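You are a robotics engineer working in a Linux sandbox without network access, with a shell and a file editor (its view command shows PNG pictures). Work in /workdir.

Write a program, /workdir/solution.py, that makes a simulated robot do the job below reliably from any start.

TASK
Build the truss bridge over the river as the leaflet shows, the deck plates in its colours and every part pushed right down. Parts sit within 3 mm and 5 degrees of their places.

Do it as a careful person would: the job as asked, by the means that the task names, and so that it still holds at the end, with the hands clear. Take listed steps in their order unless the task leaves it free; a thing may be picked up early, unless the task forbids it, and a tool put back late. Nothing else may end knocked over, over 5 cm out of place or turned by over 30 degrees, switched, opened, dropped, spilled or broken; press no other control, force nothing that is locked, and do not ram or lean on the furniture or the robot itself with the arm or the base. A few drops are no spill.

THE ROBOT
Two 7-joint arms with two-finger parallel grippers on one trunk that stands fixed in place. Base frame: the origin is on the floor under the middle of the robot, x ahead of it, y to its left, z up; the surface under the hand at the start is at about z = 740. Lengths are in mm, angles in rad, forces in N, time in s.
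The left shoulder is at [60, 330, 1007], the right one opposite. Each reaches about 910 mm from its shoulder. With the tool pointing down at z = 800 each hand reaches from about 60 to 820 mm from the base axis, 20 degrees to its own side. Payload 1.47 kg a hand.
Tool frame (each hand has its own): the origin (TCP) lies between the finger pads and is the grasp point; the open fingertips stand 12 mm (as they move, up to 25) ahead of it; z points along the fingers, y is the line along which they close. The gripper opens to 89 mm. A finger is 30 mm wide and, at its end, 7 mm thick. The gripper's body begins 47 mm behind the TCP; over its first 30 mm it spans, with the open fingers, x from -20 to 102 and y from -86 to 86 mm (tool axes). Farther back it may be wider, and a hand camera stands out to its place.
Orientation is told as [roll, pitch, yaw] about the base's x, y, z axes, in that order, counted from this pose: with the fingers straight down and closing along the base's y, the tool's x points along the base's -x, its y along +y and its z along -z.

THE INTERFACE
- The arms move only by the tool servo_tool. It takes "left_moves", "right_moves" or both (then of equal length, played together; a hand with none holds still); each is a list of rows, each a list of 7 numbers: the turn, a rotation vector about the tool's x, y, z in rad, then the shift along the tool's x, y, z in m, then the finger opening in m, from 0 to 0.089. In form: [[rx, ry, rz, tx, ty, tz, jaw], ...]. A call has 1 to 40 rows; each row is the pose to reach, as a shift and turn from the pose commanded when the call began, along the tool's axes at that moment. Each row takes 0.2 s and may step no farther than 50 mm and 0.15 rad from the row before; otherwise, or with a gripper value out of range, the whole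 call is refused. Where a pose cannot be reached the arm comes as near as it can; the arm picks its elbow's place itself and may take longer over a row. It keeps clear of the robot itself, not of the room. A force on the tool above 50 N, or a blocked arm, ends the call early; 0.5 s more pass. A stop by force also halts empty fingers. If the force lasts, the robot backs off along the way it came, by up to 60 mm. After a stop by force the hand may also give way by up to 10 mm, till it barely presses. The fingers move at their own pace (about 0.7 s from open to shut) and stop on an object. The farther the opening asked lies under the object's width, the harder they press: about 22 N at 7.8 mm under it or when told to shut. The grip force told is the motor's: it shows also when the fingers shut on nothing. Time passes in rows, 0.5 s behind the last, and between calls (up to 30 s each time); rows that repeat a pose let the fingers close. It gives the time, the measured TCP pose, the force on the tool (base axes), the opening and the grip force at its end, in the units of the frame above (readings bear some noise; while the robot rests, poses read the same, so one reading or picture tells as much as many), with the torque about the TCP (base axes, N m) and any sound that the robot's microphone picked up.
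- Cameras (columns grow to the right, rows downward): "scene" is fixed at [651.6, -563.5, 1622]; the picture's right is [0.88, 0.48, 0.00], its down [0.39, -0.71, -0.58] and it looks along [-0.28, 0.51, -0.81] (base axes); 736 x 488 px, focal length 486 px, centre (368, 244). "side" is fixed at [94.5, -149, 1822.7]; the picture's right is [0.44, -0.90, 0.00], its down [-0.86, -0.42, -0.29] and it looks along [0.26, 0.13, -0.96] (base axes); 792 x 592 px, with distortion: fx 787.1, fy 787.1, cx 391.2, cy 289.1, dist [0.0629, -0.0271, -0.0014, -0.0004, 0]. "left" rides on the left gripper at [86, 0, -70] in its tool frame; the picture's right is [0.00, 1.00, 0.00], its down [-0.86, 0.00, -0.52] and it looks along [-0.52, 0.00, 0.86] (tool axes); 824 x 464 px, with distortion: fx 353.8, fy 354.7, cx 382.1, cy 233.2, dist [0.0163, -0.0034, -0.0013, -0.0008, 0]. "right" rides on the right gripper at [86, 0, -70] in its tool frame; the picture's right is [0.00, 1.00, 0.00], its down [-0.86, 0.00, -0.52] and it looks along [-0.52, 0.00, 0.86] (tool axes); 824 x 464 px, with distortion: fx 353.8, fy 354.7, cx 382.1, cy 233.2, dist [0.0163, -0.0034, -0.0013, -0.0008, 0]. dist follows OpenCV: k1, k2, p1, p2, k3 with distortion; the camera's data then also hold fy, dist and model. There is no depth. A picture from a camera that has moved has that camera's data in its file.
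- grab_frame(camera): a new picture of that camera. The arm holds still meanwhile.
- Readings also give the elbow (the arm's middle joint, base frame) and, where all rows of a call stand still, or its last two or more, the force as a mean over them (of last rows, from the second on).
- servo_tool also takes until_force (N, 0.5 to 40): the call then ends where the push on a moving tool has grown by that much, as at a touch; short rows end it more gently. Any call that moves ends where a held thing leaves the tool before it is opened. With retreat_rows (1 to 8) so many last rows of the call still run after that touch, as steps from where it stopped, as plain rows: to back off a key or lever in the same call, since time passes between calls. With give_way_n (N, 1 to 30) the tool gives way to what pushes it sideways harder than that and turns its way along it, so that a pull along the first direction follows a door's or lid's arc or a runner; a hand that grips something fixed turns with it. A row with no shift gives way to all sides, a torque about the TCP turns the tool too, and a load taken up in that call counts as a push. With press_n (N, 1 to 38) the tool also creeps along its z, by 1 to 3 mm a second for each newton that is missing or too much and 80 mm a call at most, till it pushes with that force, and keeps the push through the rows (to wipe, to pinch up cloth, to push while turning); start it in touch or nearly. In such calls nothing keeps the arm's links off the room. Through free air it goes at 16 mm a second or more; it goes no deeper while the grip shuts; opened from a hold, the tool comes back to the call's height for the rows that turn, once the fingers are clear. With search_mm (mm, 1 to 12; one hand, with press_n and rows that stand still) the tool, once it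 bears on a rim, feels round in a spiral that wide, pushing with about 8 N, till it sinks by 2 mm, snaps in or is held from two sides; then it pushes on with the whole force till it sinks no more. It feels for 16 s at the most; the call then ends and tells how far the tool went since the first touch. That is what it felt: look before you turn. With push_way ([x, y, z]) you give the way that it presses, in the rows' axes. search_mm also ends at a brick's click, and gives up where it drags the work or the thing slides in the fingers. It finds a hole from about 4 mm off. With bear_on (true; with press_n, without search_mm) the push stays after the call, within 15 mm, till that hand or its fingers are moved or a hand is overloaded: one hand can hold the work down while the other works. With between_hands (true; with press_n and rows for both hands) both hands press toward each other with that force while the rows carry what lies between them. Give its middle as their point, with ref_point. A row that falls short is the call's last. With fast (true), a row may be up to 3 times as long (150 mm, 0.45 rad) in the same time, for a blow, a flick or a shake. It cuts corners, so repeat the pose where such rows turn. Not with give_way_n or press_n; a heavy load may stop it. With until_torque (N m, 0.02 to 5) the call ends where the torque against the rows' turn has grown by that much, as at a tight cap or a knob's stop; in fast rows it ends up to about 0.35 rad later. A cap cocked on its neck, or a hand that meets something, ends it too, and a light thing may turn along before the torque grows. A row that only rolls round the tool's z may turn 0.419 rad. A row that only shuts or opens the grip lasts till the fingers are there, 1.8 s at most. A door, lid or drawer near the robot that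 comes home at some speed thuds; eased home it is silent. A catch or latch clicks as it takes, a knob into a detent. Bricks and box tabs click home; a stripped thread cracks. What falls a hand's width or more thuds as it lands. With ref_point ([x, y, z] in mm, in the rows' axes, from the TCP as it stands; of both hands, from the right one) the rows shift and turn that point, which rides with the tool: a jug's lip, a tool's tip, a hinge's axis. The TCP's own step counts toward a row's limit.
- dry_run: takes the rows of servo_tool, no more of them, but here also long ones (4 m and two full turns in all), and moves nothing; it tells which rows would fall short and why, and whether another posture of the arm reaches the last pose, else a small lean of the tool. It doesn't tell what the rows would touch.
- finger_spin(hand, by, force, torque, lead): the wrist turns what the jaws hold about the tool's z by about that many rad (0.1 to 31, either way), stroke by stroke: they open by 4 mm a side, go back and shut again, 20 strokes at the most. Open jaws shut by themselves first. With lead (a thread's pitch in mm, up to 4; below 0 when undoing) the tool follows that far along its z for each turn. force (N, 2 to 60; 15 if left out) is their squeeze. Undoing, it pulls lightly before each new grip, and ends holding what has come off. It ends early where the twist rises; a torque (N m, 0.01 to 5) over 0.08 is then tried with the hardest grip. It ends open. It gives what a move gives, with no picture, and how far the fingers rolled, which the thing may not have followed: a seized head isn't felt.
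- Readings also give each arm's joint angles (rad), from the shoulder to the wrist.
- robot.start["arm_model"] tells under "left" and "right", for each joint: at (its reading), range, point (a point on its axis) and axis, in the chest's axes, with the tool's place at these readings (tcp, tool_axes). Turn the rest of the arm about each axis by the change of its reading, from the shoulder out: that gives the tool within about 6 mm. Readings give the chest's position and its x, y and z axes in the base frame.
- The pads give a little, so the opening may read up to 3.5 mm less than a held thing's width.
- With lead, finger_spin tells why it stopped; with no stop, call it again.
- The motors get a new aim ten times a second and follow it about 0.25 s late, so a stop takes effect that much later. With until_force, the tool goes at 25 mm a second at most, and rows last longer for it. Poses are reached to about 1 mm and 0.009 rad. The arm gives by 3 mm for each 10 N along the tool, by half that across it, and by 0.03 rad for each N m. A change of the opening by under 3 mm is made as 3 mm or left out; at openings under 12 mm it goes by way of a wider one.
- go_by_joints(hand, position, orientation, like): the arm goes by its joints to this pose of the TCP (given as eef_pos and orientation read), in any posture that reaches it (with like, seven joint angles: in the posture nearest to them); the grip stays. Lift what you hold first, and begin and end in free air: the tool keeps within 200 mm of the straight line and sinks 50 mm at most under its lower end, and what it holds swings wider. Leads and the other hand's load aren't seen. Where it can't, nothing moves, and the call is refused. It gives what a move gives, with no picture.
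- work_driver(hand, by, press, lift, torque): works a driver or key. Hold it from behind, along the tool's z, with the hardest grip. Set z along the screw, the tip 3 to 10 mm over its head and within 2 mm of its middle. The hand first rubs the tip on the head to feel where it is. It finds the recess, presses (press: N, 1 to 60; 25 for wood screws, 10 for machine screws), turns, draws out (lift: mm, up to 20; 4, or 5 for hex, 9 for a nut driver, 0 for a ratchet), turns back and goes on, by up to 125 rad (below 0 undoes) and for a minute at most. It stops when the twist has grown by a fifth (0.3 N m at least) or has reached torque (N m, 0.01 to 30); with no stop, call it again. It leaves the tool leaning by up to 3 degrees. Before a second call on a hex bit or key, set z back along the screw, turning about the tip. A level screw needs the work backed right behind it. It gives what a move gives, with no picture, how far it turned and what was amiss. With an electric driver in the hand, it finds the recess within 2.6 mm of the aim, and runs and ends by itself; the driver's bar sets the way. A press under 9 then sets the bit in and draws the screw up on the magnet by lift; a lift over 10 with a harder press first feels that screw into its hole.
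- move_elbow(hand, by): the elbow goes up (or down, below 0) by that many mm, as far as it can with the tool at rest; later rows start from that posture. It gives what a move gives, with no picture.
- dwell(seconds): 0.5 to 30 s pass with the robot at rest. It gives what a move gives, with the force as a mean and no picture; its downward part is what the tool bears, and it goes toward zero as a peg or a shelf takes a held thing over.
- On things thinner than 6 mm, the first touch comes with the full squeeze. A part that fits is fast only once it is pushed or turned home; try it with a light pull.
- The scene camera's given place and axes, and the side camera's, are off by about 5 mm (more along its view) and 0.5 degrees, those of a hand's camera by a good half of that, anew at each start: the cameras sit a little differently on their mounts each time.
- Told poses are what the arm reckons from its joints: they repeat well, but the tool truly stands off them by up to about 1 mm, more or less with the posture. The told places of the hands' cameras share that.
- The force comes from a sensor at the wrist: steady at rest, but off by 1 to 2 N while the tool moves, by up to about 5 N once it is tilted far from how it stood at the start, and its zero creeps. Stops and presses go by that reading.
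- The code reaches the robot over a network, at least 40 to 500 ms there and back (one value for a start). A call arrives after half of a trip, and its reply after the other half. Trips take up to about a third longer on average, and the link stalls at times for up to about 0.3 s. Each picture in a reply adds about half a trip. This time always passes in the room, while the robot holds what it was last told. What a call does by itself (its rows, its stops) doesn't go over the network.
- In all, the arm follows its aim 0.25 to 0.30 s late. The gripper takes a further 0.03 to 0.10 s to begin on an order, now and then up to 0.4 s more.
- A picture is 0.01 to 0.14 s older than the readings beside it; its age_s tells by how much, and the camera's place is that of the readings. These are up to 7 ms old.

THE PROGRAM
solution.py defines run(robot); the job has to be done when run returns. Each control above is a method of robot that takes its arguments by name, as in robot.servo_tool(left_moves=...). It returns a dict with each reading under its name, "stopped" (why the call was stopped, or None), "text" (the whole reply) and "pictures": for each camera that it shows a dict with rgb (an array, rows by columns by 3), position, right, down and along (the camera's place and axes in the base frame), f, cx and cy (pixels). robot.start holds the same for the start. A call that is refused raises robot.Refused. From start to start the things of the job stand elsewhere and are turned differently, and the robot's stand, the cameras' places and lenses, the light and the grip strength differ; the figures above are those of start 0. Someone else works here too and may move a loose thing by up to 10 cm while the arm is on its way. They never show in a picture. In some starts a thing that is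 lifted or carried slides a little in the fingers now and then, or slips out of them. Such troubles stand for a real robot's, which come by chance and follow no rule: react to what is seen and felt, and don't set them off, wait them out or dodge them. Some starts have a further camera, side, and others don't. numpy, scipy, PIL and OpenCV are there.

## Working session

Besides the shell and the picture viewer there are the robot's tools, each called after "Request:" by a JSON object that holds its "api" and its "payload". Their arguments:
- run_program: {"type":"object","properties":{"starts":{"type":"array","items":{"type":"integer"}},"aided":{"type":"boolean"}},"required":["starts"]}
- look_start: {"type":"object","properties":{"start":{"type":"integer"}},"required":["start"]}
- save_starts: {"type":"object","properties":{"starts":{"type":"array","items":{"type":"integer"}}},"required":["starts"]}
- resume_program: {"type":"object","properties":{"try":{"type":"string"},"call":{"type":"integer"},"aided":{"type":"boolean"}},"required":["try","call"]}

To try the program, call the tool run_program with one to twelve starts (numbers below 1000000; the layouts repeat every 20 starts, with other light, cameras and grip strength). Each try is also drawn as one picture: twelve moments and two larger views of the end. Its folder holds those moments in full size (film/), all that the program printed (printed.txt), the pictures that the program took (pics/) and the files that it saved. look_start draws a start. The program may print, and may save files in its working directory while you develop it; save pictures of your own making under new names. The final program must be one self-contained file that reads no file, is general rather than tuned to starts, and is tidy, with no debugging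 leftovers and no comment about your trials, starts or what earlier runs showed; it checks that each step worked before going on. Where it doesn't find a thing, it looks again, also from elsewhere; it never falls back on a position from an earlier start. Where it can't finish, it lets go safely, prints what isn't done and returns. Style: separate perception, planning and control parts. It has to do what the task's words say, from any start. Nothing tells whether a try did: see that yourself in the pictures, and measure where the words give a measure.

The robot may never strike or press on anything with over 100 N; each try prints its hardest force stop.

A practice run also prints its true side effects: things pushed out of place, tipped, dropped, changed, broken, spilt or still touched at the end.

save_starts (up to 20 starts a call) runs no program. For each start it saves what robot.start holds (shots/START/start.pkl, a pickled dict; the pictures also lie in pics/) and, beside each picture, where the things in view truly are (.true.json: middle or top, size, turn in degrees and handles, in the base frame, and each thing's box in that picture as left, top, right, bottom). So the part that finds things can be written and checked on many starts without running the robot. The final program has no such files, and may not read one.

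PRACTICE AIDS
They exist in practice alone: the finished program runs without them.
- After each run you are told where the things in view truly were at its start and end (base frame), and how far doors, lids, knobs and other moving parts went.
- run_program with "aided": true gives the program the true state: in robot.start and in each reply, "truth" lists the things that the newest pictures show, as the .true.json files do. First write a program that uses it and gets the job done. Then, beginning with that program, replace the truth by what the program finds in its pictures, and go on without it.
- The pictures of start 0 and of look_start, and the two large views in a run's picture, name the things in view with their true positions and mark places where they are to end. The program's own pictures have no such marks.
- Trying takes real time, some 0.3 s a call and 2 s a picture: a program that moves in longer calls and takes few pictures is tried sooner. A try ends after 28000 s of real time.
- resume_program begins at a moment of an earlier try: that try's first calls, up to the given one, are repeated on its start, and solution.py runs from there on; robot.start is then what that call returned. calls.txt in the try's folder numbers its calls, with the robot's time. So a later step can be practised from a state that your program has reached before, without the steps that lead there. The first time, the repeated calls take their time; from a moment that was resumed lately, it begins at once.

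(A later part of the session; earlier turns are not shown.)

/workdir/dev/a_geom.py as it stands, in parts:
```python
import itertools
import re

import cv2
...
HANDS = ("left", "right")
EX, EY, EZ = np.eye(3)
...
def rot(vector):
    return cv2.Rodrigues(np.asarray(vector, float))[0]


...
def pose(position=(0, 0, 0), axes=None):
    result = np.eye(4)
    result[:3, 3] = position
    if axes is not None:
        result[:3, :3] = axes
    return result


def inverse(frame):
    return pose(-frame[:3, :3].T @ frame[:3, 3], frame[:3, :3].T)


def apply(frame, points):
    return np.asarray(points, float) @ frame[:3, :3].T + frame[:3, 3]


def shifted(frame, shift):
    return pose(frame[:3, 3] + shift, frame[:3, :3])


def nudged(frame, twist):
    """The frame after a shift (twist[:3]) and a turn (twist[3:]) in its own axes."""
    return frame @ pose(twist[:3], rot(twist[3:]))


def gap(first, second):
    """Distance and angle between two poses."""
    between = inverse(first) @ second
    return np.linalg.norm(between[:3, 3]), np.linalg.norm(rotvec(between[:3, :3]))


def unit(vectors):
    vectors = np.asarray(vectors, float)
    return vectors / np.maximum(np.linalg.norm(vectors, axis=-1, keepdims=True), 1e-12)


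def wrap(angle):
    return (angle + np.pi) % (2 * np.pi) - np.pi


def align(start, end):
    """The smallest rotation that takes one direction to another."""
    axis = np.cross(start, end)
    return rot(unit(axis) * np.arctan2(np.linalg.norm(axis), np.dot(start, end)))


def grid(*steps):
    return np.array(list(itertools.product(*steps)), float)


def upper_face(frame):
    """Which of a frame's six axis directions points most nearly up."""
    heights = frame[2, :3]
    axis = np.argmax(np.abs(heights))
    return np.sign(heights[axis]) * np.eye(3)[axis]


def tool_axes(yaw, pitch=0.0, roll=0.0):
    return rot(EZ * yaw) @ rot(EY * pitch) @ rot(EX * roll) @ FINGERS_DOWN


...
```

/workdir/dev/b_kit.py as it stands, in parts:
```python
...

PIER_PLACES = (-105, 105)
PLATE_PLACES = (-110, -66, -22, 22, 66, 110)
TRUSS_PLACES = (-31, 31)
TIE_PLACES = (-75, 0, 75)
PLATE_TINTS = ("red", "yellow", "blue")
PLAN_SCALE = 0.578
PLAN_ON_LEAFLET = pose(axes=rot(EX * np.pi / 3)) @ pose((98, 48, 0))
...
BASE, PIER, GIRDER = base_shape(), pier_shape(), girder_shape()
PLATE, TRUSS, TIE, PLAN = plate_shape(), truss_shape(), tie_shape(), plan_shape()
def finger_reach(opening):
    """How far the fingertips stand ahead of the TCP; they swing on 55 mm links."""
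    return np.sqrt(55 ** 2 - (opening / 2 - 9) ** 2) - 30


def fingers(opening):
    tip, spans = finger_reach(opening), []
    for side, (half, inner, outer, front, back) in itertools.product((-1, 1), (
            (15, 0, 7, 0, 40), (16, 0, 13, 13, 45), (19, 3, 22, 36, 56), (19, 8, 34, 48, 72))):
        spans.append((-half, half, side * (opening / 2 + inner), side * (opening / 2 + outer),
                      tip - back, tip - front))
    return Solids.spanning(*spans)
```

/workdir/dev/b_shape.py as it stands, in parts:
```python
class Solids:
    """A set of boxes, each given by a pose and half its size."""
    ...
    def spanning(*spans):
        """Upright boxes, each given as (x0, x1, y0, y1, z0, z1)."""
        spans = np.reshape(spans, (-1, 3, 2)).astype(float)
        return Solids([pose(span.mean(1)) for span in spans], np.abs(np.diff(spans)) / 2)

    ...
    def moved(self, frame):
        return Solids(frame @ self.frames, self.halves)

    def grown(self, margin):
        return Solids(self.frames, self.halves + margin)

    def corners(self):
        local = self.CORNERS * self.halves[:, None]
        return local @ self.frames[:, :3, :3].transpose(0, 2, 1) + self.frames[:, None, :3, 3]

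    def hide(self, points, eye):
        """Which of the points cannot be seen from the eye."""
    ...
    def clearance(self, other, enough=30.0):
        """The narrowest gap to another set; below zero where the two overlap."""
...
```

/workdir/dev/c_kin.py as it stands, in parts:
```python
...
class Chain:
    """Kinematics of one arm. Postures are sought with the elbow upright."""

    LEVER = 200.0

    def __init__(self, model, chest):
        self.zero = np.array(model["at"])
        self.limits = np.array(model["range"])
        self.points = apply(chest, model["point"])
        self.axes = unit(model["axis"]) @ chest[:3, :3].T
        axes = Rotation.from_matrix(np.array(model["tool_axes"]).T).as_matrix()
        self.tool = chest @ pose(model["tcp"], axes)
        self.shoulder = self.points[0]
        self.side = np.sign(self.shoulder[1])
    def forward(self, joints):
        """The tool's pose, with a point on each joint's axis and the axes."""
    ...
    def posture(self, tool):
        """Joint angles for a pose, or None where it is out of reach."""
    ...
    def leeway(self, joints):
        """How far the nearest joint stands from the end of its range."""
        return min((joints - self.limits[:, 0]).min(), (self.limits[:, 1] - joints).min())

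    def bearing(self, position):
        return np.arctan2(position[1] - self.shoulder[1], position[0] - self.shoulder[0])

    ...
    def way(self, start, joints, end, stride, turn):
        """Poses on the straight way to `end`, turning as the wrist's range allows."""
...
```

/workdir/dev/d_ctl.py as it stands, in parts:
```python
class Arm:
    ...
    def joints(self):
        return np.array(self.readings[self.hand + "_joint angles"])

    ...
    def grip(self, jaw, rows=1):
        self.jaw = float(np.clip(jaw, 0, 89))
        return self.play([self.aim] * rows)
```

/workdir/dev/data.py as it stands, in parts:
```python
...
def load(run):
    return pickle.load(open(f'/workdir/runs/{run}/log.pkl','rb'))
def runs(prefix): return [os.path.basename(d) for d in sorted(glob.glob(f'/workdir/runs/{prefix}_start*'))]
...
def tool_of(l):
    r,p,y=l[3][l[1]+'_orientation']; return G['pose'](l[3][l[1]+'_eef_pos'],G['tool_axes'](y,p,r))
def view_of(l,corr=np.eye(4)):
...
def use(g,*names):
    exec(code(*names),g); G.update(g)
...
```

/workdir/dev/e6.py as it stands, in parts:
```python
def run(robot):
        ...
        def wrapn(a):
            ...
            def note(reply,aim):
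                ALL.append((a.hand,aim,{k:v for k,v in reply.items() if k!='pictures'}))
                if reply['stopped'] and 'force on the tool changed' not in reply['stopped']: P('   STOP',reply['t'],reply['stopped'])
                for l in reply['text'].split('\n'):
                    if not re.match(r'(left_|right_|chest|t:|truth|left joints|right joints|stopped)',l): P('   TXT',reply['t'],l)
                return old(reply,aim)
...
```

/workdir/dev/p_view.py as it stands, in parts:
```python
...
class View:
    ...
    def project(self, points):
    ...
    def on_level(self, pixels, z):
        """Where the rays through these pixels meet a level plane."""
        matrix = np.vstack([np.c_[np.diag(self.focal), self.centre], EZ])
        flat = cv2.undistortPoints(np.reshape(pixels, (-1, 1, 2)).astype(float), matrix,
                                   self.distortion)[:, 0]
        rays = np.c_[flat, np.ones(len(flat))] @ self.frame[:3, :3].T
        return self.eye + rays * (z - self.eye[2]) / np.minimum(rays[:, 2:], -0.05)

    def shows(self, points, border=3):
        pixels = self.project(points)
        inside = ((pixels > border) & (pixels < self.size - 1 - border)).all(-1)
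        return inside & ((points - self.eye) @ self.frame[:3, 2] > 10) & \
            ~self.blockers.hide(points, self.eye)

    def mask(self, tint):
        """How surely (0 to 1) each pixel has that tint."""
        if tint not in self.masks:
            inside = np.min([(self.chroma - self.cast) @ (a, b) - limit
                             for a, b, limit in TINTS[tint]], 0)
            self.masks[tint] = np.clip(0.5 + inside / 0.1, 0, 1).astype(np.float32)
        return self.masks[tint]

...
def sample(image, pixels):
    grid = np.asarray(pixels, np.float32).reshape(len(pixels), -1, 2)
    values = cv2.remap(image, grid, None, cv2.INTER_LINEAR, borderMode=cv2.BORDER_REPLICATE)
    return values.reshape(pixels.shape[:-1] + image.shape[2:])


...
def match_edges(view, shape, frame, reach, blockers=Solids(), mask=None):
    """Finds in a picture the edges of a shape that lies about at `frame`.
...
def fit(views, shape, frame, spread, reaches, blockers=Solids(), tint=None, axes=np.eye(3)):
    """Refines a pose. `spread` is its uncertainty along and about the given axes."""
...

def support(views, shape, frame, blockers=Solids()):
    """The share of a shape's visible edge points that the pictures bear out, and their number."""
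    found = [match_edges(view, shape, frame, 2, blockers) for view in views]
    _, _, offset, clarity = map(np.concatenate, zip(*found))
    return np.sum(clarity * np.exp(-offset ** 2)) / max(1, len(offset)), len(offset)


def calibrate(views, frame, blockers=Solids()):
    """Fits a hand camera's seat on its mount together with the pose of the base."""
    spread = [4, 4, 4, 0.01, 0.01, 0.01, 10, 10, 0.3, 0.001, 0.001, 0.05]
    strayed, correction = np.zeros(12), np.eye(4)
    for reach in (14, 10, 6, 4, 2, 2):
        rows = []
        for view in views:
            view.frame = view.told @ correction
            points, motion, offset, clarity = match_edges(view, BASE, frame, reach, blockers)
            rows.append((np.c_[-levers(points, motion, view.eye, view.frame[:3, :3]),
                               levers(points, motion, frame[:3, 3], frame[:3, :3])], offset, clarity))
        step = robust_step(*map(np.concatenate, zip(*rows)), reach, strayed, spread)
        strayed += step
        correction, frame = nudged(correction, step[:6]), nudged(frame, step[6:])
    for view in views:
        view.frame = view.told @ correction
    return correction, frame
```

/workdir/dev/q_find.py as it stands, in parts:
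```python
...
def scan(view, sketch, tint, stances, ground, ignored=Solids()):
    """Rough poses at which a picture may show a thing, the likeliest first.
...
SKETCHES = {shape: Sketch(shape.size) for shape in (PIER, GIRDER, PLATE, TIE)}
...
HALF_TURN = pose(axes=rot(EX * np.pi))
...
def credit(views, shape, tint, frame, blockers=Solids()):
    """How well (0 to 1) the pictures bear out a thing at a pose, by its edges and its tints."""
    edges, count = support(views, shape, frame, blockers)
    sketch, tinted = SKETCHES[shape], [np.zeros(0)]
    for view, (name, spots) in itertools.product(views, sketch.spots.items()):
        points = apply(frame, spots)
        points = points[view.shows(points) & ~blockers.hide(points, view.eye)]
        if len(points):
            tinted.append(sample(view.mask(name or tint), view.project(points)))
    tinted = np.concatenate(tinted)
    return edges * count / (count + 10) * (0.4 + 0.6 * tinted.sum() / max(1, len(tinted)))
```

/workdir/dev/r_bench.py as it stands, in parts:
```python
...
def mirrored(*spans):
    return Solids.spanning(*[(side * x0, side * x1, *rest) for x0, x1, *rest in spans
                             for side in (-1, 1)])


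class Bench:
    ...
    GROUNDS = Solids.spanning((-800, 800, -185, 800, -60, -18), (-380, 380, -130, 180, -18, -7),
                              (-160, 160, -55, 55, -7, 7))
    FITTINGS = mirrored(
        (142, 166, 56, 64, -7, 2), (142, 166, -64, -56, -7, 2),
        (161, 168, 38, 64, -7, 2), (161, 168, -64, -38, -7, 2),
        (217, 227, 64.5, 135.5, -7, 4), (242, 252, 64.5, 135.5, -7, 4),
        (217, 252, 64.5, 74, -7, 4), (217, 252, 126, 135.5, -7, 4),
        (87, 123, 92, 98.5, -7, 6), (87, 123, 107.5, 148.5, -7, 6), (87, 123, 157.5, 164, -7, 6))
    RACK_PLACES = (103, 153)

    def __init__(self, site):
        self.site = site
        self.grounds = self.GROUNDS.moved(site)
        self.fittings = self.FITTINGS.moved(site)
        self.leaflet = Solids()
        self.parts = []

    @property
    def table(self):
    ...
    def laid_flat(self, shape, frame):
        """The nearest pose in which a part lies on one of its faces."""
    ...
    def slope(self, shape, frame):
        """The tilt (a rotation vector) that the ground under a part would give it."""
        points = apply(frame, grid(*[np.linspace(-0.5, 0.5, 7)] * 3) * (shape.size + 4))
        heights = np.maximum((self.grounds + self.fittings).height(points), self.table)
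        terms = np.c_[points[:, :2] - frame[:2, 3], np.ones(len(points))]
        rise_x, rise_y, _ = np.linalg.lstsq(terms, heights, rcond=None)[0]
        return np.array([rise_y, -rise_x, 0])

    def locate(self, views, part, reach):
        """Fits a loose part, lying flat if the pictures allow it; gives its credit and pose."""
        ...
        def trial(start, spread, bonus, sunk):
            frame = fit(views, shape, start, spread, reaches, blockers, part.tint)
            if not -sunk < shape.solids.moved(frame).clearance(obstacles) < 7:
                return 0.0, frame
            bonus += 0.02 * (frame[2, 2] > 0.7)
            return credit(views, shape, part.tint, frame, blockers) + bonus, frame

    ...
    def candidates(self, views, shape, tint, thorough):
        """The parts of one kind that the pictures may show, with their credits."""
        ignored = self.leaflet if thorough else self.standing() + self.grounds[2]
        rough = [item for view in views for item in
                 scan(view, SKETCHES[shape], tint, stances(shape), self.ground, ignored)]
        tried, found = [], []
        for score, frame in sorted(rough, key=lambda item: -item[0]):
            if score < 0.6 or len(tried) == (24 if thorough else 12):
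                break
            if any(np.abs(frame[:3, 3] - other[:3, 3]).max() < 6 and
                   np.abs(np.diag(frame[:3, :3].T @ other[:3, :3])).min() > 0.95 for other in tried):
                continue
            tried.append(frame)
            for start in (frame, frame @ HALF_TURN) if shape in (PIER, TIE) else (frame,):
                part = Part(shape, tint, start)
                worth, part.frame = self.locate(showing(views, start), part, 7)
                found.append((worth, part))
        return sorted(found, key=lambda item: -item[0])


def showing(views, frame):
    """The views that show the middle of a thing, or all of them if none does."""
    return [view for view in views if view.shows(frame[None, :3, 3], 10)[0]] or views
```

```bash
cd /workdir && cat > v/t7.py <<'E'
import sys,re; sys.path.insert(0,'dev')
from data import *
Q=[]; seen={}
for run in runs('008'):
    A=pickle.load(open(f'runs/{run}/all.pkl','rb'))
    for h,aim,r in A:
        q=np.array(r[h+'_joint angles']); Q.append(q)
        s=r['stopped']
        if s and 'force on the tool changed' not in s and 'left the tool' not in s: print(run[-2:],h[0],s[:110],aim[:3,3].round(),r[h+'_eef_pos'],q)
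        for l in r['text'].split('\n'):
            if not re.match(r'(left_|right_|chest|t:|truth|left joints|right joints)',l): seen.setdefault(re.sub(r'[-\d.]+','#',l)[:60],l)
Q=np.array(Q); print(Q.min(0),Q.max(0))
for l in seen.values(): print('>',l[:260])
print([k for k in r if k!='text'])
E
python v/t7.py | cut -c1-280
```

```text
41 l stopped in row 1 (left hand): the force on the tool passed its limit at 50 N (the readings are from after the  [587. 287. 770.] [590.1, 286.9, 774.5] [-0.09  0.49  0.18  1.99 -0.14  0.68 -1.74]
43 r stopped in row 3 (right hand): it sank and bears again, or is held from two sides; the commanded pose is now t [453. -40. 889.] [453.4, -48.8, 872.1] [ 0.02  0.15  0.58  2.2  -0.    0.75 -0.99]
44 r stopped in row 3 (right hand): it sank and bears again, or is held from two sides; the commanded pose is now t [370. -95. 815.] [370.5, -95.7, 808.7] [-0.04  0.04  0.69  2.52 -0.04  0.6  -2.48]
44 r stopped in row 3 (right hand): it sank and bears again, or is held from two sides; the commanded pose is now t [ 371. -100.  850.] [367.8, -99.8, 838.9] [-0.01 -0.08  0.66  2.52  0.07  0.69 -0.97]
48 r stopped in row 3 (right hand): it sank and bears again, or is held from two sides; the commanded pose is now t [ 419. -146.  816.] [418.5, -145.8, 809.9] [ 0.22  0.07  0.25  2.47 -0.02  0.61 -2.65]
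48 r stopped in row 1 (right hand): the force on the tool passed its limit at 50 N (the readings are from after the [ 354. -449.  771.] [353.6, -450.4, 774.2] [-0.71 -0.07  0.33  2.79  0.06  0.42 -0.4 ]
50 l stopped in row 3 (left hand): it sank and bears again, or is held from two sides; the commanded pose is now th [370.  15. 816.] [368.9, 16.2, 809.2] [ 0.29  0.19  0.5   2.35 -0.15  0.63 -2.25]
50 r stopped in row 3 (right hand): it sank and bears again, or is held from two sides; the commanded pose is now t [ 371. -195.  816.] [369.7, -194.5, 808.8] [ 0.11 -0.14  0.32  2.71  0.07  0.56 -2.78]
50 r stopped in row 3 (right hand): it sank and bears again, or is held from two sides; the commanded pose is now t [402. -91. 896.] [402.6, -90.7, 886.4] [ 0.03 -0.07  0.57  2.35  0.07  0.86 -1.01]
52 l stopped in row 3 (left hand): it sank and bears again, or is held from two sides; the commanded pose is now th [421. 115. 816.] [419.7, 115.7, 809.2] [ 0.27  0.11  0.27  2.42 -0.05  0.61 -2.57]
58 l stopped in row 3 (left hand): it sank and bears again, or is held from two sides; the commanded pose is now th [420. 166. 816.] [418.0, 166.3, 809.1] [-0.04  0.04  0.46  2.52 -0.03  0.58 -2.68]
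61 l stopped in row 3 (left hand): it sank and bears again, or is held from two sides; the commanded pose is now th [369.  30. 846.] [368.5, 31.4, 838.2] [-0.37  0.17  1.14  2.36 -0.23  0.72 -0.62]
61 l stopped in row 3 (left hand): it sank and bears again, or is held from two sides; the commanded pose is now th [370.   9. 906.] [374.0, 9.3, 900.9] [ 0.59  0.01  0.21  2.23 -0.01  0.9  -2.34]
[-1.12 -2.02 -1.46  1.16 -1.37  0.36 -2.85] [2.23 1.2  2.03 3.16 0.8  2.25 0.51]
> stopped in row 10 (left hand): the force on the tool changed by as much as was asked; the commanded pose now lies on the row's line, as far along as the tool got
> stopped in row 7 (right hand): the force on the tool changed by as much as was asked; the commanded pose now lies on the row's line, as far along as the tool got
> the right tool went since the first touch: [-1.5, -0.1, -0.2]
> the left tool went since the first touch: [0.8, 2.4, -1.4]
> stops so far: 1, the hardest at 50 N
> stopped in row 1 (left hand): the force on the tool passed its limit at 50 N (the readings are from after the stop); the commanded pose is now the measured one
> right hand out of reach, approached as far as the arm can: row 1 (row 1: the arm would meet the robot's body; short by 34.0 mm and 0.0 rad)
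> stopped in row 3 (right hand): it sank and bears again, or is held from two sides; the commanded pose is now the measured one
> stopped in row 1 (right hand): the force on the tool passed its limit at 50 N (the readings are from after the stop); the commanded pose is now the measured one
> stopped in row 3 (right hand): the held thing left the tool; the commanded pose is now the measured one
> stopped in row 3 (left hand): it sank and bears again, or is held from two sides; the commanded pose is now the measured one
> stopped in row 6 (left hand): the held thing left the tool; the commanded pose is now the measured one
> heard: thud
['stopped', 't', 'left_eef_pos', 'left_orientation', 'left_wrist_force', 'left_torque', 'left_opening', 'left_finger_force', 'left_joint angles', 'left_elbow', 'right_eef_pos', 'right_orientation', 'right_wrist_force', 'right_torque', 'right_opening', 'right_finger_force', 'right
```

```bash
cd /workdir && cat > v/t7.py <<'E'
import sys,re; sys.path.insert(0,'dev')
from data import *
use(globals(),'a_geom','c_kin')
S=pickle.load(open('shots/0/start.pkl','rb')); ch={h:Chain(S['arm_model'][h],pose(S['chest position'],np.array(S['chest axes']).T)) for h in HANDS}
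for run in runs('008')+runs('006'):
    if run.startswith('008'):
        A=pickle.load(open(f'runs/{run}/all.pkl','rb'))
        for h,aim,r in A:
            q=np.array(r[h+'_joint angles'])
            if 'reach' in r['text'] or (q[3]>2.9 and aim[2,3]<790):
                print(run[-2:],h[0],aim[:3,3].round(),r[h+'_eef_pos'],q,ch[h].posture(aim),re.findall(r'\((row.*)\)',r['text'])[:1])
for h,y in(('left',1),):
  for p in((250,336),(233,244),(280,300),(300,330),(230,400),(234,80),(800,330),(806,300)):
    print(p,[(lambda q:None if q is None else np.round([q[1],q[3],q[5],ch[h].leeway(q)],2))(ch[h].posture(pose([p[0],p[1],775],tool_axes(0,a)))) for a in(0,0.26,-0.26,-0.52)])
E
python v/t7.py | sed 's/array//g' | cut -c1-250 | tail -32
```

```text
50 l [277. 289. 775.] [277.9, 289.0, 774.7] [-0.09 -0.45  0.41  3.11  0.39  0.48 -1.03] [ 0.19 -0.44 -0.    3.12 -0.    0.46 -0.79] []
50 l [277. 289. 775.] [277.9, 289.0, 774.8] [-0.09 -0.45  0.41  3.11  0.39  0.48 -1.03] [ 0.19 -0.44 -0.    3.12 -0.    0.46 -0.79] []
50 r [ 246. -339.  778.] [246.8, -339.2, 777.9] [ 0.67 -1.08 -1.21  3.14 -1.21  1.09 -0.54] [-0.05 -0.68 -0.    3.24 -0.    0.59 -1.25] []
50 r [ 246. -339.  778.] [246.7, -339.2, 778.0] [ 0.67 -1.08 -1.21  3.14 -1.21  1.09 -0.54] [-0.05 -0.68 -0.    3.24 -0.    0.59 -1.25] []
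52 l [329. 347. 775.] [328.5, 346.8, 775.5] [-0.71 -0.29  0.77  2.94  0.46  0.47 -0.19] [-0.06 -0.23 -0.    2.96 -0.    0.41  0.13] []
52 l [329. 347. 775.] [328.5, 346.9, 775.6] [-0.71 -0.29  0.77  2.94  0.46  0.47 -0.19] [-0.06 -0.23 -0.    2.96 -0.    0.41  0.13] []
52 r [ 292. -177.  778.] [291.0, -176.9, 778.4] [ 0.22 -0.23  0.43  2.92  0.24  0.44 -1.97] [ 0.58 -0.21 -0.    2.93 -0.    0.43 -1.81] []
52 r [ 292. -177.  778.] [290.9, -176.9, 778.5] [ 0.22 -0.23  0.43  2.92  0.24  0.44 -1.97] [ 0.58 -0.21 -0.    2.93 -0.    0.43 -1.81] []
53 l [281. 431. 775.] [281.3, 431.4, 774.3] [-0.88 -0.37  0.6   3.03  0.46  0.46 -0.14] [-0.43 -0.33 -0.    3.05 -0.    0.43  0.17] []
53 l [281. 431. 775.] [281.3, 431.2, 774.5] [-0.88 -0.37  0.6   3.03  0.46  0.46 -0.14] [-0.43 -0.33 -0.    3.05 -0.    0.43  0.17] []
53 r [ 305. -341.  770.] [305.2, -341.5, 770.3] [ 0.15 -0.27 -0.36  3.    0.35  0.47 -2.33] [-0.16 -0.25  0.    2.98  0.54  0.52 -2.47] []
53 r [ 305. -341.  770.] [305.2, -341.5, 770.4] [ 0.15 -0.27 -0.36  3.    0.35  0.47 -2.33] [-0.16 -0.25  0.    2.98  0.54  0.52 -2.47] []
53 l [331. 335. 778.] [330.9, 335.6, 779.0] [-0.37 -0.26  0.41  2.94  0.23  0.45 -0.6 ] [-0.02 -0.24  0.    2.95 -0.    0.43 -0.44] []
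53 l [331. 335. 778.] [330.7, 335.5, 778.8] [-0.37 -0.26  0.41  2.94  0.23  0.45 -0.6 ] [-0.02 -0.24  0.    2.95 -0.    0.43 -0.44] []
53 l [320. 278. 778.] [318.6, 278.1, 778.5] [-0.34 -0.31  0.65  2.96  0.42  0.47 -0.09] [ 0.2  -0.26 -0.    2.97 -0.    0.43  0.2 ] []
53 l [320. 278. 778.] [318.5, 278.1, 778.6] [-0.34 -0.31  0.65  2.96  0.42  0.47 -0.09] [ 0.2  -0.26 -0.    2.97 -0.    0.43  0.2 ] []
57 l [331. 266. 778.] [329.6, 266.4, 778.0] [-0.37 -0.26  0.7   2.92  0.39  0.46  0.08] [ 0.23 -0.21 -0.    2.92 -0.    0.43  0.35] []
57 l [331. 266. 778.] [329.6, 266.3, 778.0] [-0.37 -0.26  0.7   2.92  0.39  0.46  0.08] [ 0.23 -0.21 -0.    2.92 -0.    0.43  0.35] []
61 l [305. 345. 775.] [304.6, 345.4, 774.8] [-0.22 -0.33  0.21  3.04  0.16  0.43 -1.73] [-0.06 -0.32  0.    3.04 -0.    0.43 -1.63] []
61 l [305. 345. 775.] [304.6, 345.4, 774.9] [-0.22 -0.33  0.21  3.04  0.16  0.43 -1.73] [-0.06 -0.32  0.    3.04 -0.    0.43 -1.63] []
61 r [ 337. -334.  775.] [338.0, -334.5, 775.1] [-0.3  -0.21  0.33  2.92  0.16  0.42 -1.15] [-0.02 -0.2  -0.    2.93 -0.    0.41 -1.04] []
61 r [ 337. -334.  775.] [337.9, -334.5, 775.3] [-0.3  -0.21  0.33  2.92  0.16  0.42 -1.16] [-0.02 -0.2  -0.    2.93 -0.    0.41 -1.04] []
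61 l [320. 277. 778.] [320.7, 277.1, 777.9] [-0.21 -0.28  0.49  2.96  0.3   0.45 -0.  ] [ 0.2  -0.26 -0.    2.97 -0.    0.43  0.2 ] []
61 l [320. 277. 778.] [320.5, 277.0, 777.7] [-0.21 -0.28  0.49  2.96  0.3   0.45 -0.  ] [ 0.2  -0.26 -0.    2.97 -0.    0.43  0.2 ] []
(250, 336) [([-0.63,  3.23,  0.54, -0.07]), ([-0.33,  3.  ,  0.74, -0.07]), ([-1.25,  3.5 ,  0.63, -0.34]), None]
(233, 244) [([-0.6 ,  3.21,  0.53, -0.06]), ([-0.34,  3.  ,  0.73,  0.16]), ([-0.94,  3.42,  0.45, -0.26]), None]
(280, 300) [([-0.43,  3.12,  0.46,  0.04]), ([-0.21,  2.89,  0.72, -0.01]), ([-0.58,  3.33,  0.14, -0.17]), None]
(300, 330) [([-0.34,  3.05,  0.43, -0.09]), ([-0.15,  2.83,  0.72, -0.09]), ([-0.45,  3.26,  0.07, -0.11]), ([-0.05,  3.38, -0.7 , -0.22])]
(230, 400) [([-0.68,  3.25,  0.57, -0.09]), ([-0.38,  3.03,  0.74,  0.13]), ([-1.35,  3.51,  0.77, -0.35]), None]
(234, 80) [([-0.11,  2.84,  0.41,  0.32]), ([-0.01,  2.69,  0.66,  0.47]), ([-0.14,  2.9 ,  0.32,  0.26]), ([-0.12,  2.88,  0.48,  0.28])]
(800, 330) [None, None, ([ 1.  ,  1.16,  0.72, -0.09]), ([ 0.89,  1.5 ,  0.23, -0.09])]
(806, 300) [None, None, ([ 1.03,  1.1 ,  0.75, -0.03]), ([0.92, 1.46, 0.25, 0.02])]
```

```bash
cd /workdir && python - <<'E'
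p='dev/a_geom.py'; s=open(p).read()
s=s.replace("import itertools\nimport re\n","import functools\nimport itertools\n")
open(p,'w').write(s)

p='dev/p_view.py'; s=open(p).read()
a=s.index('def support('); b=s.index('def calibrate(')
s=s[:a]+'''def support(views, shape, frame, blockers=Solids()):
    """The share of a shape's visible edge points that the pictures bear out.

    Lengthwise and crosswise edges count alike, so that any long strip does not pass.
    """
    found = [match_edges(view, shape, frame, 2, blockers) for view in views]
    _, motion, offset, clarity = map(np.concatenate, zip(*found))
    lengthwise = np.abs(unit(motion) @ frame[:3, 0]) < 0.05
    matched = clarity * np.exp(-offset ** 2 / 1.5)
    return np.mean([(matched[group].sum() + 1) / (group.sum() + 3)
                    for group in (lengthwise, ~lengthwise)])


'''+s[b:]
open(p,'w').write(s)

p='dev/q_find.py'; s=open(p).read()
s=s.replace("    edges, count = support(views, shape, frame, blockers)\n","")
s=s.replace('''    return edges * count / (count + 10) * (0.4 + 0.6 * tinted.sum() / max(1, len(tinted)))''','''    agreeing = (tinted.sum() + 0.5) / (len(tinted) + 0.5)
    return support(views, shape, frame, blockers) * (0.4 + 0.6 * agreeing)''')
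s+='''

def showing(views, frame):
    """The views that show the middle of a thing."""
    return [view for view in views if view.shows(frame[None, :3, 3], 10)[0]]


def find_flat_thing(views, shape, attitudes, height):
    """The pose of the base or of the leaflet's plan, or None if no view shows it."""
    rough = [(score, frame, view) for view in views for score, frame in
             scan(view, SKETCHES[shape], None, [(attitudes, height)],
                  lambda view, pixels, height: view.on_level(pixels, TABLE_HEIGHT + height))]
    if not rough:
        return None
    score, frame, view = max(rough, key=lambda item: item[0])
    return fit([view], shape, frame, [8, 8, 1, 0.003, 0.003, 0.1], (9, 6, 4, 2)) if score > 0.72 else None


def find_base(views):
    attitudes = [rot(EZ * yaw) for yaw in np.arange(-np.pi, 0, SKETCHES[BASE].step)]
    return find_flat_thing(views, BASE, attitudes, BOARD_THICKNESS + BASE.size[2])


def find_plan(views, site):
    attitudes = [site[:3, :3] @ rot(EZ * yaw) @ PLAN_ON_LEAFLET[:3, :3]
                 for yaw in np.arange(-0.6, 0.61, 0.06)]
    return find_flat_thing(views, PLAN, attitudes, PLAN_ON_LEAFLET[2, 3])


def read_plan(views, frame):
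    """The tints of the deck plates in the leaflet's plan, or None if one is not clear."""
    tints = []
    for x in PLATE_PLACES:
        points = apply(frame, PLAN_SCALE * grid(x + np.arange(-16, 17, 4), range(-18, 19, 6), [0]))
        seen = [(view, points[view.shows(points)]) for view in views]
        seen = [(view, view.project(shown)) for view, shown in seen if len(shown) > 30]
        shares = [max((sample(view.mask(tint), pixels).mean() for view, pixels in seen), default=0)
                  for tint in PLATE_TINTS]
        if max(shares) < 0.35:
            return None
        tints.append(PLATE_TINTS[np.argmax(shares)])
    return tints


def board_cast(views, site):
    """A camera's colour cast, from the grey board on both sides of the base."""
    points = apply(site, grid([*range(-370, -170, 8), *range(174, 374, 8)], range(-120, 175, 8), [-7]))
    return np.median(np.concatenate([sample(view.chroma, view.project(points))[view.shows(points)]
                                     for view in views]), 0)
'''
open(p,'w').write(s)

p='dev/b_kit.py'; s=open(p).read()
s=s.replace('''PIER_PLACES = (-105''','''TABLE_HEIGHT = 740.0
BOARD_THICKNESS = 11.0
PIER_PLACES = (-105''')
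s+='''

def gripper(opening):
    """The fingers with their links, the camera, the gripper's body and the wrist."""
    return fingers(opening) + Solids.spanning(
        (-20, 20, -opening / 2 - 42, opening / 2 + 42, -77, -47), (20, 104, -45, 45, -110, -47),
        (-45, 45, -55, 55, -160, -70), (-55, 55, -55, 55, -290, -160))
'''
open(p,'w').write(s)

p='dev/r_bench.py'; s=open(p).read()
s=s[:s.index('def showing')].rstrip()+'\n'
s=s.replace("self.locate(showing(views, start), part, 7)","self.locate(showing(views, start) or views, part, 7)")
s=s.replace('''            if not -sunk < shape.solids.moved(frame).clearance(obstacles) < 7:
                return 0.0, frame
            bonus += 0.02 * (frame[2, 2] > 0.7)
''','''            room = shape.solids.moved(frame).clearance(obstacles)
            if not -sunk < room < 7:
                return 0.0, frame
            bonus += 0.02 * (frame[2, 2] > 0.7) - 0.02 * max(0, abs(room) - 2)
''')
s+='''
    def loose(self):
        return [part for part in self.parts if not part.seated]

    def confirm(self, views, part, reach):
        """Refits a loose part, also rolled over; tells whether the pictures show it."""
        rolls = {TIE: (0, 1, 2, 3), PIER: (0, 2)}.get(part.shape, (0,))
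        before, trials = part.frame, []
        for roll in rolls:
            part.frame = nudged(before, [0, 0, 0, roll * np.pi / 2, 0, 0])
            trials.append(self.locate(views, part, reach))
        worth, frame = max(trials, key=lambda item: item[0])
        part.frame = frame if worth > self.ENOUGH else before
        return worth > self.ENOUGH

    def in_full_view(self, views, part):
        points = apply(part.frame, grid(*[(-0.4, 0.4)] * 2, [0.4]) * part.shape.size)
        others = self.standing(part)
        return [view for view in views
                if (view.shows(points) & ~others.hide(points, view.eye)).mean() > 0.7]

    def refresh(self, views, part):
        """Refits the loose parts around one, which may be in the fingers' way."""
        for other in self.loose():
            if other is not part and other.solids.clearance(part.solids, 45) < 45:
                seeing = self.in_full_view(views, other)
                if seeing:
                    worth, frame = self.locate(seeing, other, 9)
                    other.frame = frame if worth > self.ENOUGH else other.frame

    def update(self, views, kit, thorough=False):
        """Forgets the loose parts that have gone and looks for all that are missing."""
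        for part in self.loose():
            seeing = self.in_full_view(views, part)
            if seeing and not self.confirm(seeing, part, 7):
                self.parts.remove(part)
        for shape, tint in dict.fromkeys(kit):
            missing = kit.count((shape, tint)) - sum(
                part.shape is shape and part.tint == tint for part in self.parts)
            if missing <= 0:
                continue
            for worth, part in self.candidates(views, shape, tint, thorough):
                if missing and worth > self.ENOUGH and part.solids.clearance(self.standing()) > -5 \\
                        and not any(shape is other.shape and gap(part.frame, other.frame)[0] < 8
                                    for other in self.refuted):
                    self.parts.append(part)
                    missing -= 1
'''
s=s.replace("    RACK_PLACES = (103, 153)\n","""    LEAFLET = Solids(pose(axes=PLAN_ON_LEAFLET[:3, :3]) @ pose((0, 153, -3)), (212, 155, 4)) + \\
        Solids.spanning((-212, 212, 50, 195, 0, 90), (-212, 212, 100, 195, 90, 175),
                        (-212, 212, 150, 195, 175, 265))
    RACK = [pose((0, y, 43.5)) for y in (103, 153)]
    ENOUGH = 0.53
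""")
s=s.replace("        self.parts = []\n","        self.parts = []\n        self.refuted = []\n")
open(p,'w').write(s)

p='dev/c_kin.py'; s=open(p).read()
s=s.replace('''        """How far the nearest joint stands from the end of its range."""
        return min((joints - self.limits[:, 0]).min(), (self.limits[:, 1] - joints).min())
''','''        """How far the nearest joint stands from the end of its range, less a margin."""
        return min((joints - self.limits[:, 0] - self.MARGINS[0]).min(),
                   (self.limits[:, 1] - joints - self.MARGINS[1]).min())

    def forearm(self, joints):
        _, points, _ = self.forward(joints)
        reach = points[5] - points[3]
        return Solids(pose(points[3] + reach / 2, align(EZ, unit(reach))),
                      (55, 55, np.linalg.norm(reach) / 2 + 55))
''')
s=s.replace("    LEVER = 200.0\n","    LEVER = 200.0\n    MARGINS = np.array([[0.1, 0.1, 0.1, 0.75, 0.1, 0.1, 0.15], [0.1, 0.1, 0.1, 0.03, 0.1, 0.1, 0.15]])\n")
open(p,'w').write(s)
E
cat > dev/e_plan.py <<'E'


# ----------------------------------------------------------------------------
# Planning: the order of building, grasps and routes
# ----------------------------------------------------------------------------

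class Place:
    """Where a part goes. It sits by two points of its own on the places under it."""

    def __init__(self, shape, tint, position, yaw, seats):
        self.shape, self.tint, self.seats = shape, tint, seats
        self.nominal = pose(position, rot(EZ * yaw))
        self.part = None

    @property
    def name(self):
        kind = f"{self.tint} plate" if self.shape is PLATE else self.shape.name
        return f"the {kind} at ({self.nominal[0, 3]:.0f}, {self.nominal[1, 3]:.0f}) on the base"

    @property
    def supports(self):
        return list(dict.fromkeys(under for under, _ in self.seats))

    def goal(self):
        """The part's pose on the supports as they were last seen."""
        own = np.array([point for _, point in self.seats], float)
        found = np.array([apply(under.part.frame @ inverse(under.nominal) @ self.nominal, point)
                          for under, point in self.seats])
        yaws = [np.arctan2(*(points[1] - points[0])[1::-1]) for points in (own, found)]
        axes = rot(EZ * (yaws[1] - yaws[0]))
        return pose(found.mean(0) - axes @ own.mean(0), axes)


def building_steps(base, tints):
    """The leaflet's steps in their order; each is a list of places."""
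    ground, crosswise = Place(BASE, None, (0, 0, 0), 0, []), np.pi / 2
    ground.part = base
    piers = [Place(PIER, "wood", (x, 0, 27), crosswise, [(ground, (a, 0, -20)) for a in (-25, 25)])
             for x in PIER_PLACES]
    girder = Place(GIRDER, "wood", (0, 0, 52), 0,
                   [(pier, (x, 0, -5)) for pier, x in zip(piers, PIER_PLACES)])
    plates = [Place(PLATE, tint, (x, 0, 62), 0, [(girder, (0, y, -5)) for y in (-14, 14)])
              for x, tint in zip(PLATE_PLACES, tints)]
    trusses = [Place(TRUSS, "wood", (0, y, 84.5), 0,
                     [(pier, (x, 0, -37.5)) for pier, x in zip(piers, PIER_PLACES)])
               for y in TRUSS_PLACES]
    ties = [Place(TIE, "wood", (x, 0, 124), crosswise,
                  [(truss, (y, 0, -2)) for truss, y in zip(trusses, TRUSS_PLACES)])
            for x in TIE_PLACES]
    return [piers, [girder], plates[2:4], plates[1::3], plates[::5], trusses[:1], trusses[1:], ties]


class Grasp:
    """A way to hold a part. `hold` is the tool's pose in the part's frame."""

    def __init__(self, hold, width, cost):
        self.hold, self.width, self.cost = hold, width, cost


def pad_contact(shape, tip):
    """Where pads whose tips are at that pose would meet a part: its width between them,
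    its middle, the area touched and the centre of that area. None if they do not grip."""
    points = apply(tip, grid(np.arange(-17, 17.1, 2), [0], np.arange(1, -36, -2)))
    inside = (np.abs(apply(inverse(tip), points)[:, 0]) < 15.5) & (apply(inverse(tip), points)[:, 2] < 0)
    solids, across = shape.solids, tip[:3, 1]
    local = (points - solids.frames[:, None, :3, 3]) @ solids.frames[:, :3, :3]
    own_across = np.abs(across @ solids.frames[:, :3, :3])
    met = ((np.abs(local) < solids.halves[:, None]) | (own_across[:, None] > 0.9)).all(2)
    faces, areas = [], []
    for side in (-1, 1):
        extent = side * solids.frames[:, :3, 3] @ across + (own_across * solids.halves).sum(1)
        heights = np.where(met, extent[:, None], -np.inf).max(0)
        faces.append(heights.max())
        areas.append(inside & (heights > heights.max() - 0.3))
    both = areas[0] & areas[1]
    if both.sum() * 4 < 80:
        return None
    return sum(faces), (faces[1] - faces[0]) / 2, both.sum() * 4, points[both].mean(0)


@functools.cache
def grasps(shape, up):
    """The grasps of a part that has that face up, the surest first."""
    up, found = np.array(up), []
    thickness = shape.size @ np.abs(up)
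    for across in np.vstack([np.eye(3), -np.eye(3)]):
        if abs(across @ up) > 0.5 or shape.size @ np.abs(across) > 76:
            continue
        side = np.cross(across, up)
        length = min(shape.size @ np.abs(side), 130)
        for pitch, offset, share in itertools.product(
                np.radians(np.arange(-60, 61, 15)),
                (0, -0.15, 0.15, -0.25, 0.25, -0.35, 0.35, -0.42, 0.42), (1, 0.8, 0.62)):
            corner = 15 * abs(np.sin(pitch))
            depth = share * min(thickness - 1.5, 19 + corner)
            approach = -np.cos(pitch) * up - np.sin(pitch) * side
            tip = pose(offset * length * side + (thickness / 2 - depth + corner) * up,
                       np.array([np.cross(across, approach), across, approach]).T)
            contact = pad_contact(shape, tip)
            if contact:
                width, middle, area, centre = contact
                hold = nudged(tip, [0, middle, -finger_reach(width - 2), 0, 0, 0])
                lever = abs(centre @ side) * (0.04 if shape is not TIE else 0.02)
                found.append(Grasp(hold, width, 2 * abs(pitch) + lever + 300 / area + 2 * (1 - share)))
    return sorted(found, key=lambda grasp: grasp.cost)


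class Move:
    """One carry of a part, to its place in the bridge or to a spot on the board."""

    def __init__(self, hand, part, grasp, jaw, target, release, place):
        self.hand, self.part, self.grasp, self.jaw = hand, part, grasp, jaw
        self.target, self.release, self.place = target, release, place
        self.pick = part.frame @ grasp.hold


def backed(tool, distance):
    return shifted(tool, -distance * tool[:3, 2])


class Planner:
    OUTSKIRTS = mirrored((505, 900, -185, 600, -18, 4), (560, 900, -185, 600, -18, 100))
    SPOTS = np.vstack([grid(range(200, 351, 25), range(-90, 151, 30), [0]),
                       grid((420, 460), range(-60, 181, 40), [0]), grid((0, 50, 100), [-95], [0])])

    def __init__(self, bench, chains):
        self.bench, self.chains = bench, chains
        self.outskirts = self.OUTSKIRTS.moved(bench.site)
        self.failed = []

    def hands_for(self, position):
        """The hands that may work at a position, the nearer first."""
        left = position[1] - self.bench.site[1, 3] * 0.7
        hands = HANDS if left > 0 else HANDS[::-1]
        return hands if abs(left) < 130 else hands[:1]

    def reach_cost(self, hand, tool):
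        chain = self.chains[hand]
        joints = chain.posture(tool)
        if joints is None or chain.leeway(joints) < 0 or \
                chain.forearm(joints).clearance(self.bench.leaflet) < 15:
            return np.inf
        return 2 * max(0, 0.2 - chain.leeway(joints))

    def tool_cost(self, hand, tool, width, spares, obstacles):
        """What speaks against closing or opening the fingers at a pose, and the opening for it."""
        if tool[2, 2] > -0.45 or abs(tool[2, 1]) > 0.45 or \
                fingers(width).moved(tool).clearance(obstacles, 1) < 0.3:
            return np.inf, None
        options = []
        for rank, spare in enumerate(spares):
            shape = gripper(width + spare)
            swept = sum((shape.moved(backed(tool, back)) for back in (20, 45)), shape.moved(tool))
            if swept.clearance(obstacles, 1) > 0.3:
                tight = shape.grown([2.5, 2.5, 0]).moved(tool).clearance(obstacles, 1) < 0
                options.append((0.5 * rank + 1.2 * tight + (swept.clearance(self.outskirts, 1) < 0),
                                width + spare))
                if not tight:
                    break
        if not options:
            return np.inf, None
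        cost, jaw = min(options)
        cost += 2 * sum(gap(tool, other)[0] < 10 and gap(tool, other)[1] < 0.2 for other in self.failed)
        return cost + self.reach_cost(hand, tool) + self.reach_cost(hand, shifted(tool, 90 * EZ)), jaw

    def direct(self, part, place):
        """The best single carry of a part into its place, or None."""
        obstacles, goal = self.bench.obstacles(part), place.goal()
        goals = [goal, nudged(goal, [0, 0, 0, 0, 0, np.pi])]
        if part.shape is PLATE and part.frame[2, 2] < 0:
            part.frame = part.frame @ HALF_TURN
        lowest, best = np.inf, None
        for rank, hand in enumerate(self.hands_for(part.frame[:3, 3])):
            for grasp in grasps(part.shape, tuple(upper_face(part.frame))):
                cost = grasp.cost + 0.5 * rank
                if cost >= lowest:
                    break
                ends = [(*self.tool_cost(hand, goal @ grasp.hold, grasp.width, (12, 7), obstacles), goal)
                        for goal in goals]
                end_cost, release, goal = min(ends, key=lambda end: end[0])
                if cost + end_cost >= lowest:
                    continue
                start_cost, jaw = self.tool_cost(hand, part.frame @ grasp.hold, grasp.width,
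                                                 (18, 9), obstacles)
                if cost + end_cost + start_cost < lowest:
                    lowest = cost + end_cost + start_cost
                    best = Move(hand, part, grasp, jaw, goal, release, place)
        return best if lowest < 7 else None

    def free_poses(self, hand, part, up, obstacles):
        """Poses on the board with that face up and room around them, the roomiest first."""
        side, standing, found = -self.chains[hand].side, self.bench.standing(part), []
        for spot, yaw in itertools.product(self.SPOTS * [side, 1, 1], np.arange(4) * np.pi / 4):
            frame = self.bench.site @ pose(spot + 40 * EZ, rot(EZ * yaw) @ align(up, EZ))
            frame = self.bench.laid_flat(part.shape, frame)
            room = part.shape.solids[0].moved(frame).clearance(standing + self.bench.grounds[2], 45)
            if part.shape is not GIRDER and room > 14 or room > 14 and abs(spot[0]) < 300:
                if np.abs(self.bench.slope(part.shape, frame)).max() < 0.01:
                    found.append((room - 0.03 * np.linalg.norm(spot[:2] - [230, 0]), frame))
        found.sort(key=lambda item: -item[0])
        return [frame @ pose(axes=rot(up * turn)) for _, frame in found for turn in (0, np.pi)]

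    def set_down(self, hand, part, grasp, poses, obstacles):
        """The carries with one grasp that end in one of some poses."""
        for target in poses:
            cost, release = self.tool_cost(hand, target @ grasp.hold, grasp.width, (20,), obstacles)
            if cost < 1.5:
                yield target, release

    def staged(self, part, suits):
        """A carry to a free spot, turning the part towards upright; `suits` judges the outcome."""
        obstacles, up = self.bench.obstacles(part), upper_face(part.frame)
        if part.shape in (PIER, TIE) and up[2] < 0.5:
            wishes = [[EZ] if up[0] else [EX, -EX], [up]]
        else:
            wishes = [[up]]
        for ups, hand in itertools.product(wishes, self.hands_for(part.frame[:3, 3])):
            picks = []
            for grasp, new_up in itertools.product(grasps(part.shape, tuple(up)), ups):
                lean = np.arccos(np.clip(-grasp.hold[:3, 2] @ new_up, -1, 1))
                if lean < 1.1 and abs(grasp.hold[:3, 1] @ new_up) < 0.5:
                    picks.append((grasp.cost + 4 * lean ** 2 * (new_up @ up < 0.5), grasp, new_up))
            usable = []
            for cost, grasp, new_up in sorted(picks, key=lambda pick: pick[0]):
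                if len(usable) >= 6 and cost > usable[5][0]:
                    break
                level = pose([*self.bench.site[:2, 3], 0], align(new_up, EZ))
                level[2, 3] = -(part.shape.solids.corners() @ new_up).min()
                if gripper(grasp.width).moved(level @ grasp.hold).corners()[..., 2].min() < 1:
                    continue
                extra, jaw = self.tool_cost(hand, part.frame @ grasp.hold, grasp.width, (18, 9), obstacles)
                if np.isfinite(extra):
                    usable = sorted(usable + [(cost + extra, grasp, new_up, jaw)], key=lambda u: u[0])
            free = {}
            for _, grasp, new_up, jaw in usable[:6]:
                if tuple(new_up) not in free:
                    free[tuple(new_up)] = self.free_poses(hand, part, new_up, obstacles)
                ends = self.set_down(hand, part, grasp, free[tuple(new_up)][:120], obstacles)
                for target, release in itertools.islice(ends, 6):
                    move = Move(hand, part, grasp, jaw, target, release, None)
                    before, part.frame = part.frame, target
                    suited = suits(part)
                    part.frame = before
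                    if suited:
                        return move
        return None

    def next_move(self, part, place, carries=4):
        """The first carry of the shortest way found to bring a part into its place."""
        move = self.direct(part, place)
        if move is None and carries > 1:
            move = self.staged(part, lambda part: self.next_move(part, place, carries - 1))
        return move

    def lookouts(self, hand, target, distance, count, turn=0.0):
        """Tool poses from which the hand's camera sees a point from different sides."""
        chain, obstacles, found = self.chains[hand], self.bench.obstacles(), []
        for pitch, yaw in itertools.product((0.45, 0.2, -0.1), np.array([3, 1, 5, 7, 4, 2, 6]) * np.pi / 4):
            yaw = chain.bearing(target) + chain.side * (yaw + turn)
            axes = tool_axes(yaw, pitch)
            eye = target - distance * axes @ CAMERA_SIGHT
            tool = pose(eye - axes @ CAMERA_SEAT, axes)
            if all(abs(wrap(yaw - other)) > 1.2 for other, _ in found) and \
                    gripper(89).moved(tool).clearance(obstacles) > 25 and \
                    not self.bench.leaflet.hide(target[None], eye)[0] and \
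                    np.isfinite(self.reach_cost(hand, tool)):
                found.append((yaw, tool))
        return [tool for _, tool in found[:count]]

    def route(self, hand, start, joints, goal, load, obstacles):
        """Poses to pass on the way to a goal; `load` is what rides on the tool."""
        chain = self.chains[hand]
        needed = min(load.moved(tool).clearance(obstacles, 16) for tool in (start, goal)) - 1
        towards_robot, options = -self.bench.site[:3, 1], []
        for height, bulge in itertools.product([None, *range(840, 1081, 30)], (0, 70, 140)):
            ends = [tool if height is None else pose([*tool[:2, 3], height], tool[:3, :3])
                    for tool in (start, goal)]
            if height is not None and height < min(start[2, 3], goal[2, 3]):
                continue
            level = chain.way(ends[0], joints, ends[1], 20, 0.15)
            middle = [shifted(level[len(level) // 2], bulge * towards_robot)] if bulge else []
            stops = [ends[0], *middle, ends[1], goal]
            poses = chain.path(start, joints, stops, 20, 0.15)
            room = min(load.moved(tool).clearance(obstacles, 16) for tool in poses)
            checked = poses[::4] + stops[:-1] * (height is not None)
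            if room >= needed and all(chain.reaches(tool) for tool in checked):
                return stops
            options.append((room, stops))
        room, stops = max(options, key=lambda option: option[0])
        return stops if room > min(needed, 2) else None
E
python - <<'E'
p='/workdir/dev/c_kin.py'; s=open(p).read()
s=s.replace('''    def forearm(self''','''    def reaches(self, tool):
        joints = self.posture(tool)
        return joints is not None and self.limits[3, 0] + 0.6 < joints[3] < self.limits[3, 1]

    def forearm(self''')
s+='''
    def path(self, start, joints, stops, stride, turn):
        """Poses on the straight ways through some stops."""
        poses = [start]
        for stop in stops:
            distance, angle = gap(poses[-1], stop)
            if distance > 0.01 or angle > 1e-4:
                poses += self.way(poses[-1], joints, stop, stride, turn)
                joints = joints.copy()
                joints[6] = self.side * self.winding(poses[-1 - 0], joints, stop)
        return poses[1:] or [start]
'''
open('/tmp/unused','w').write(s)
E
sed -n '/def wrist_turn/,$p' dev/c_kin.py | head -5
```

```text
    def wrist_turn(self, tool, joints):
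        """The tool's yaw from the middle of the wrist's range, as these joints wind it."""
        wound = self.side * joints[6]
        yaw = yaw_and_lean(tool[:3, :3])[0]
        return wound + wrap(yaw - self.bearing(tool[:3, 3]) - np.pi - wound)
```

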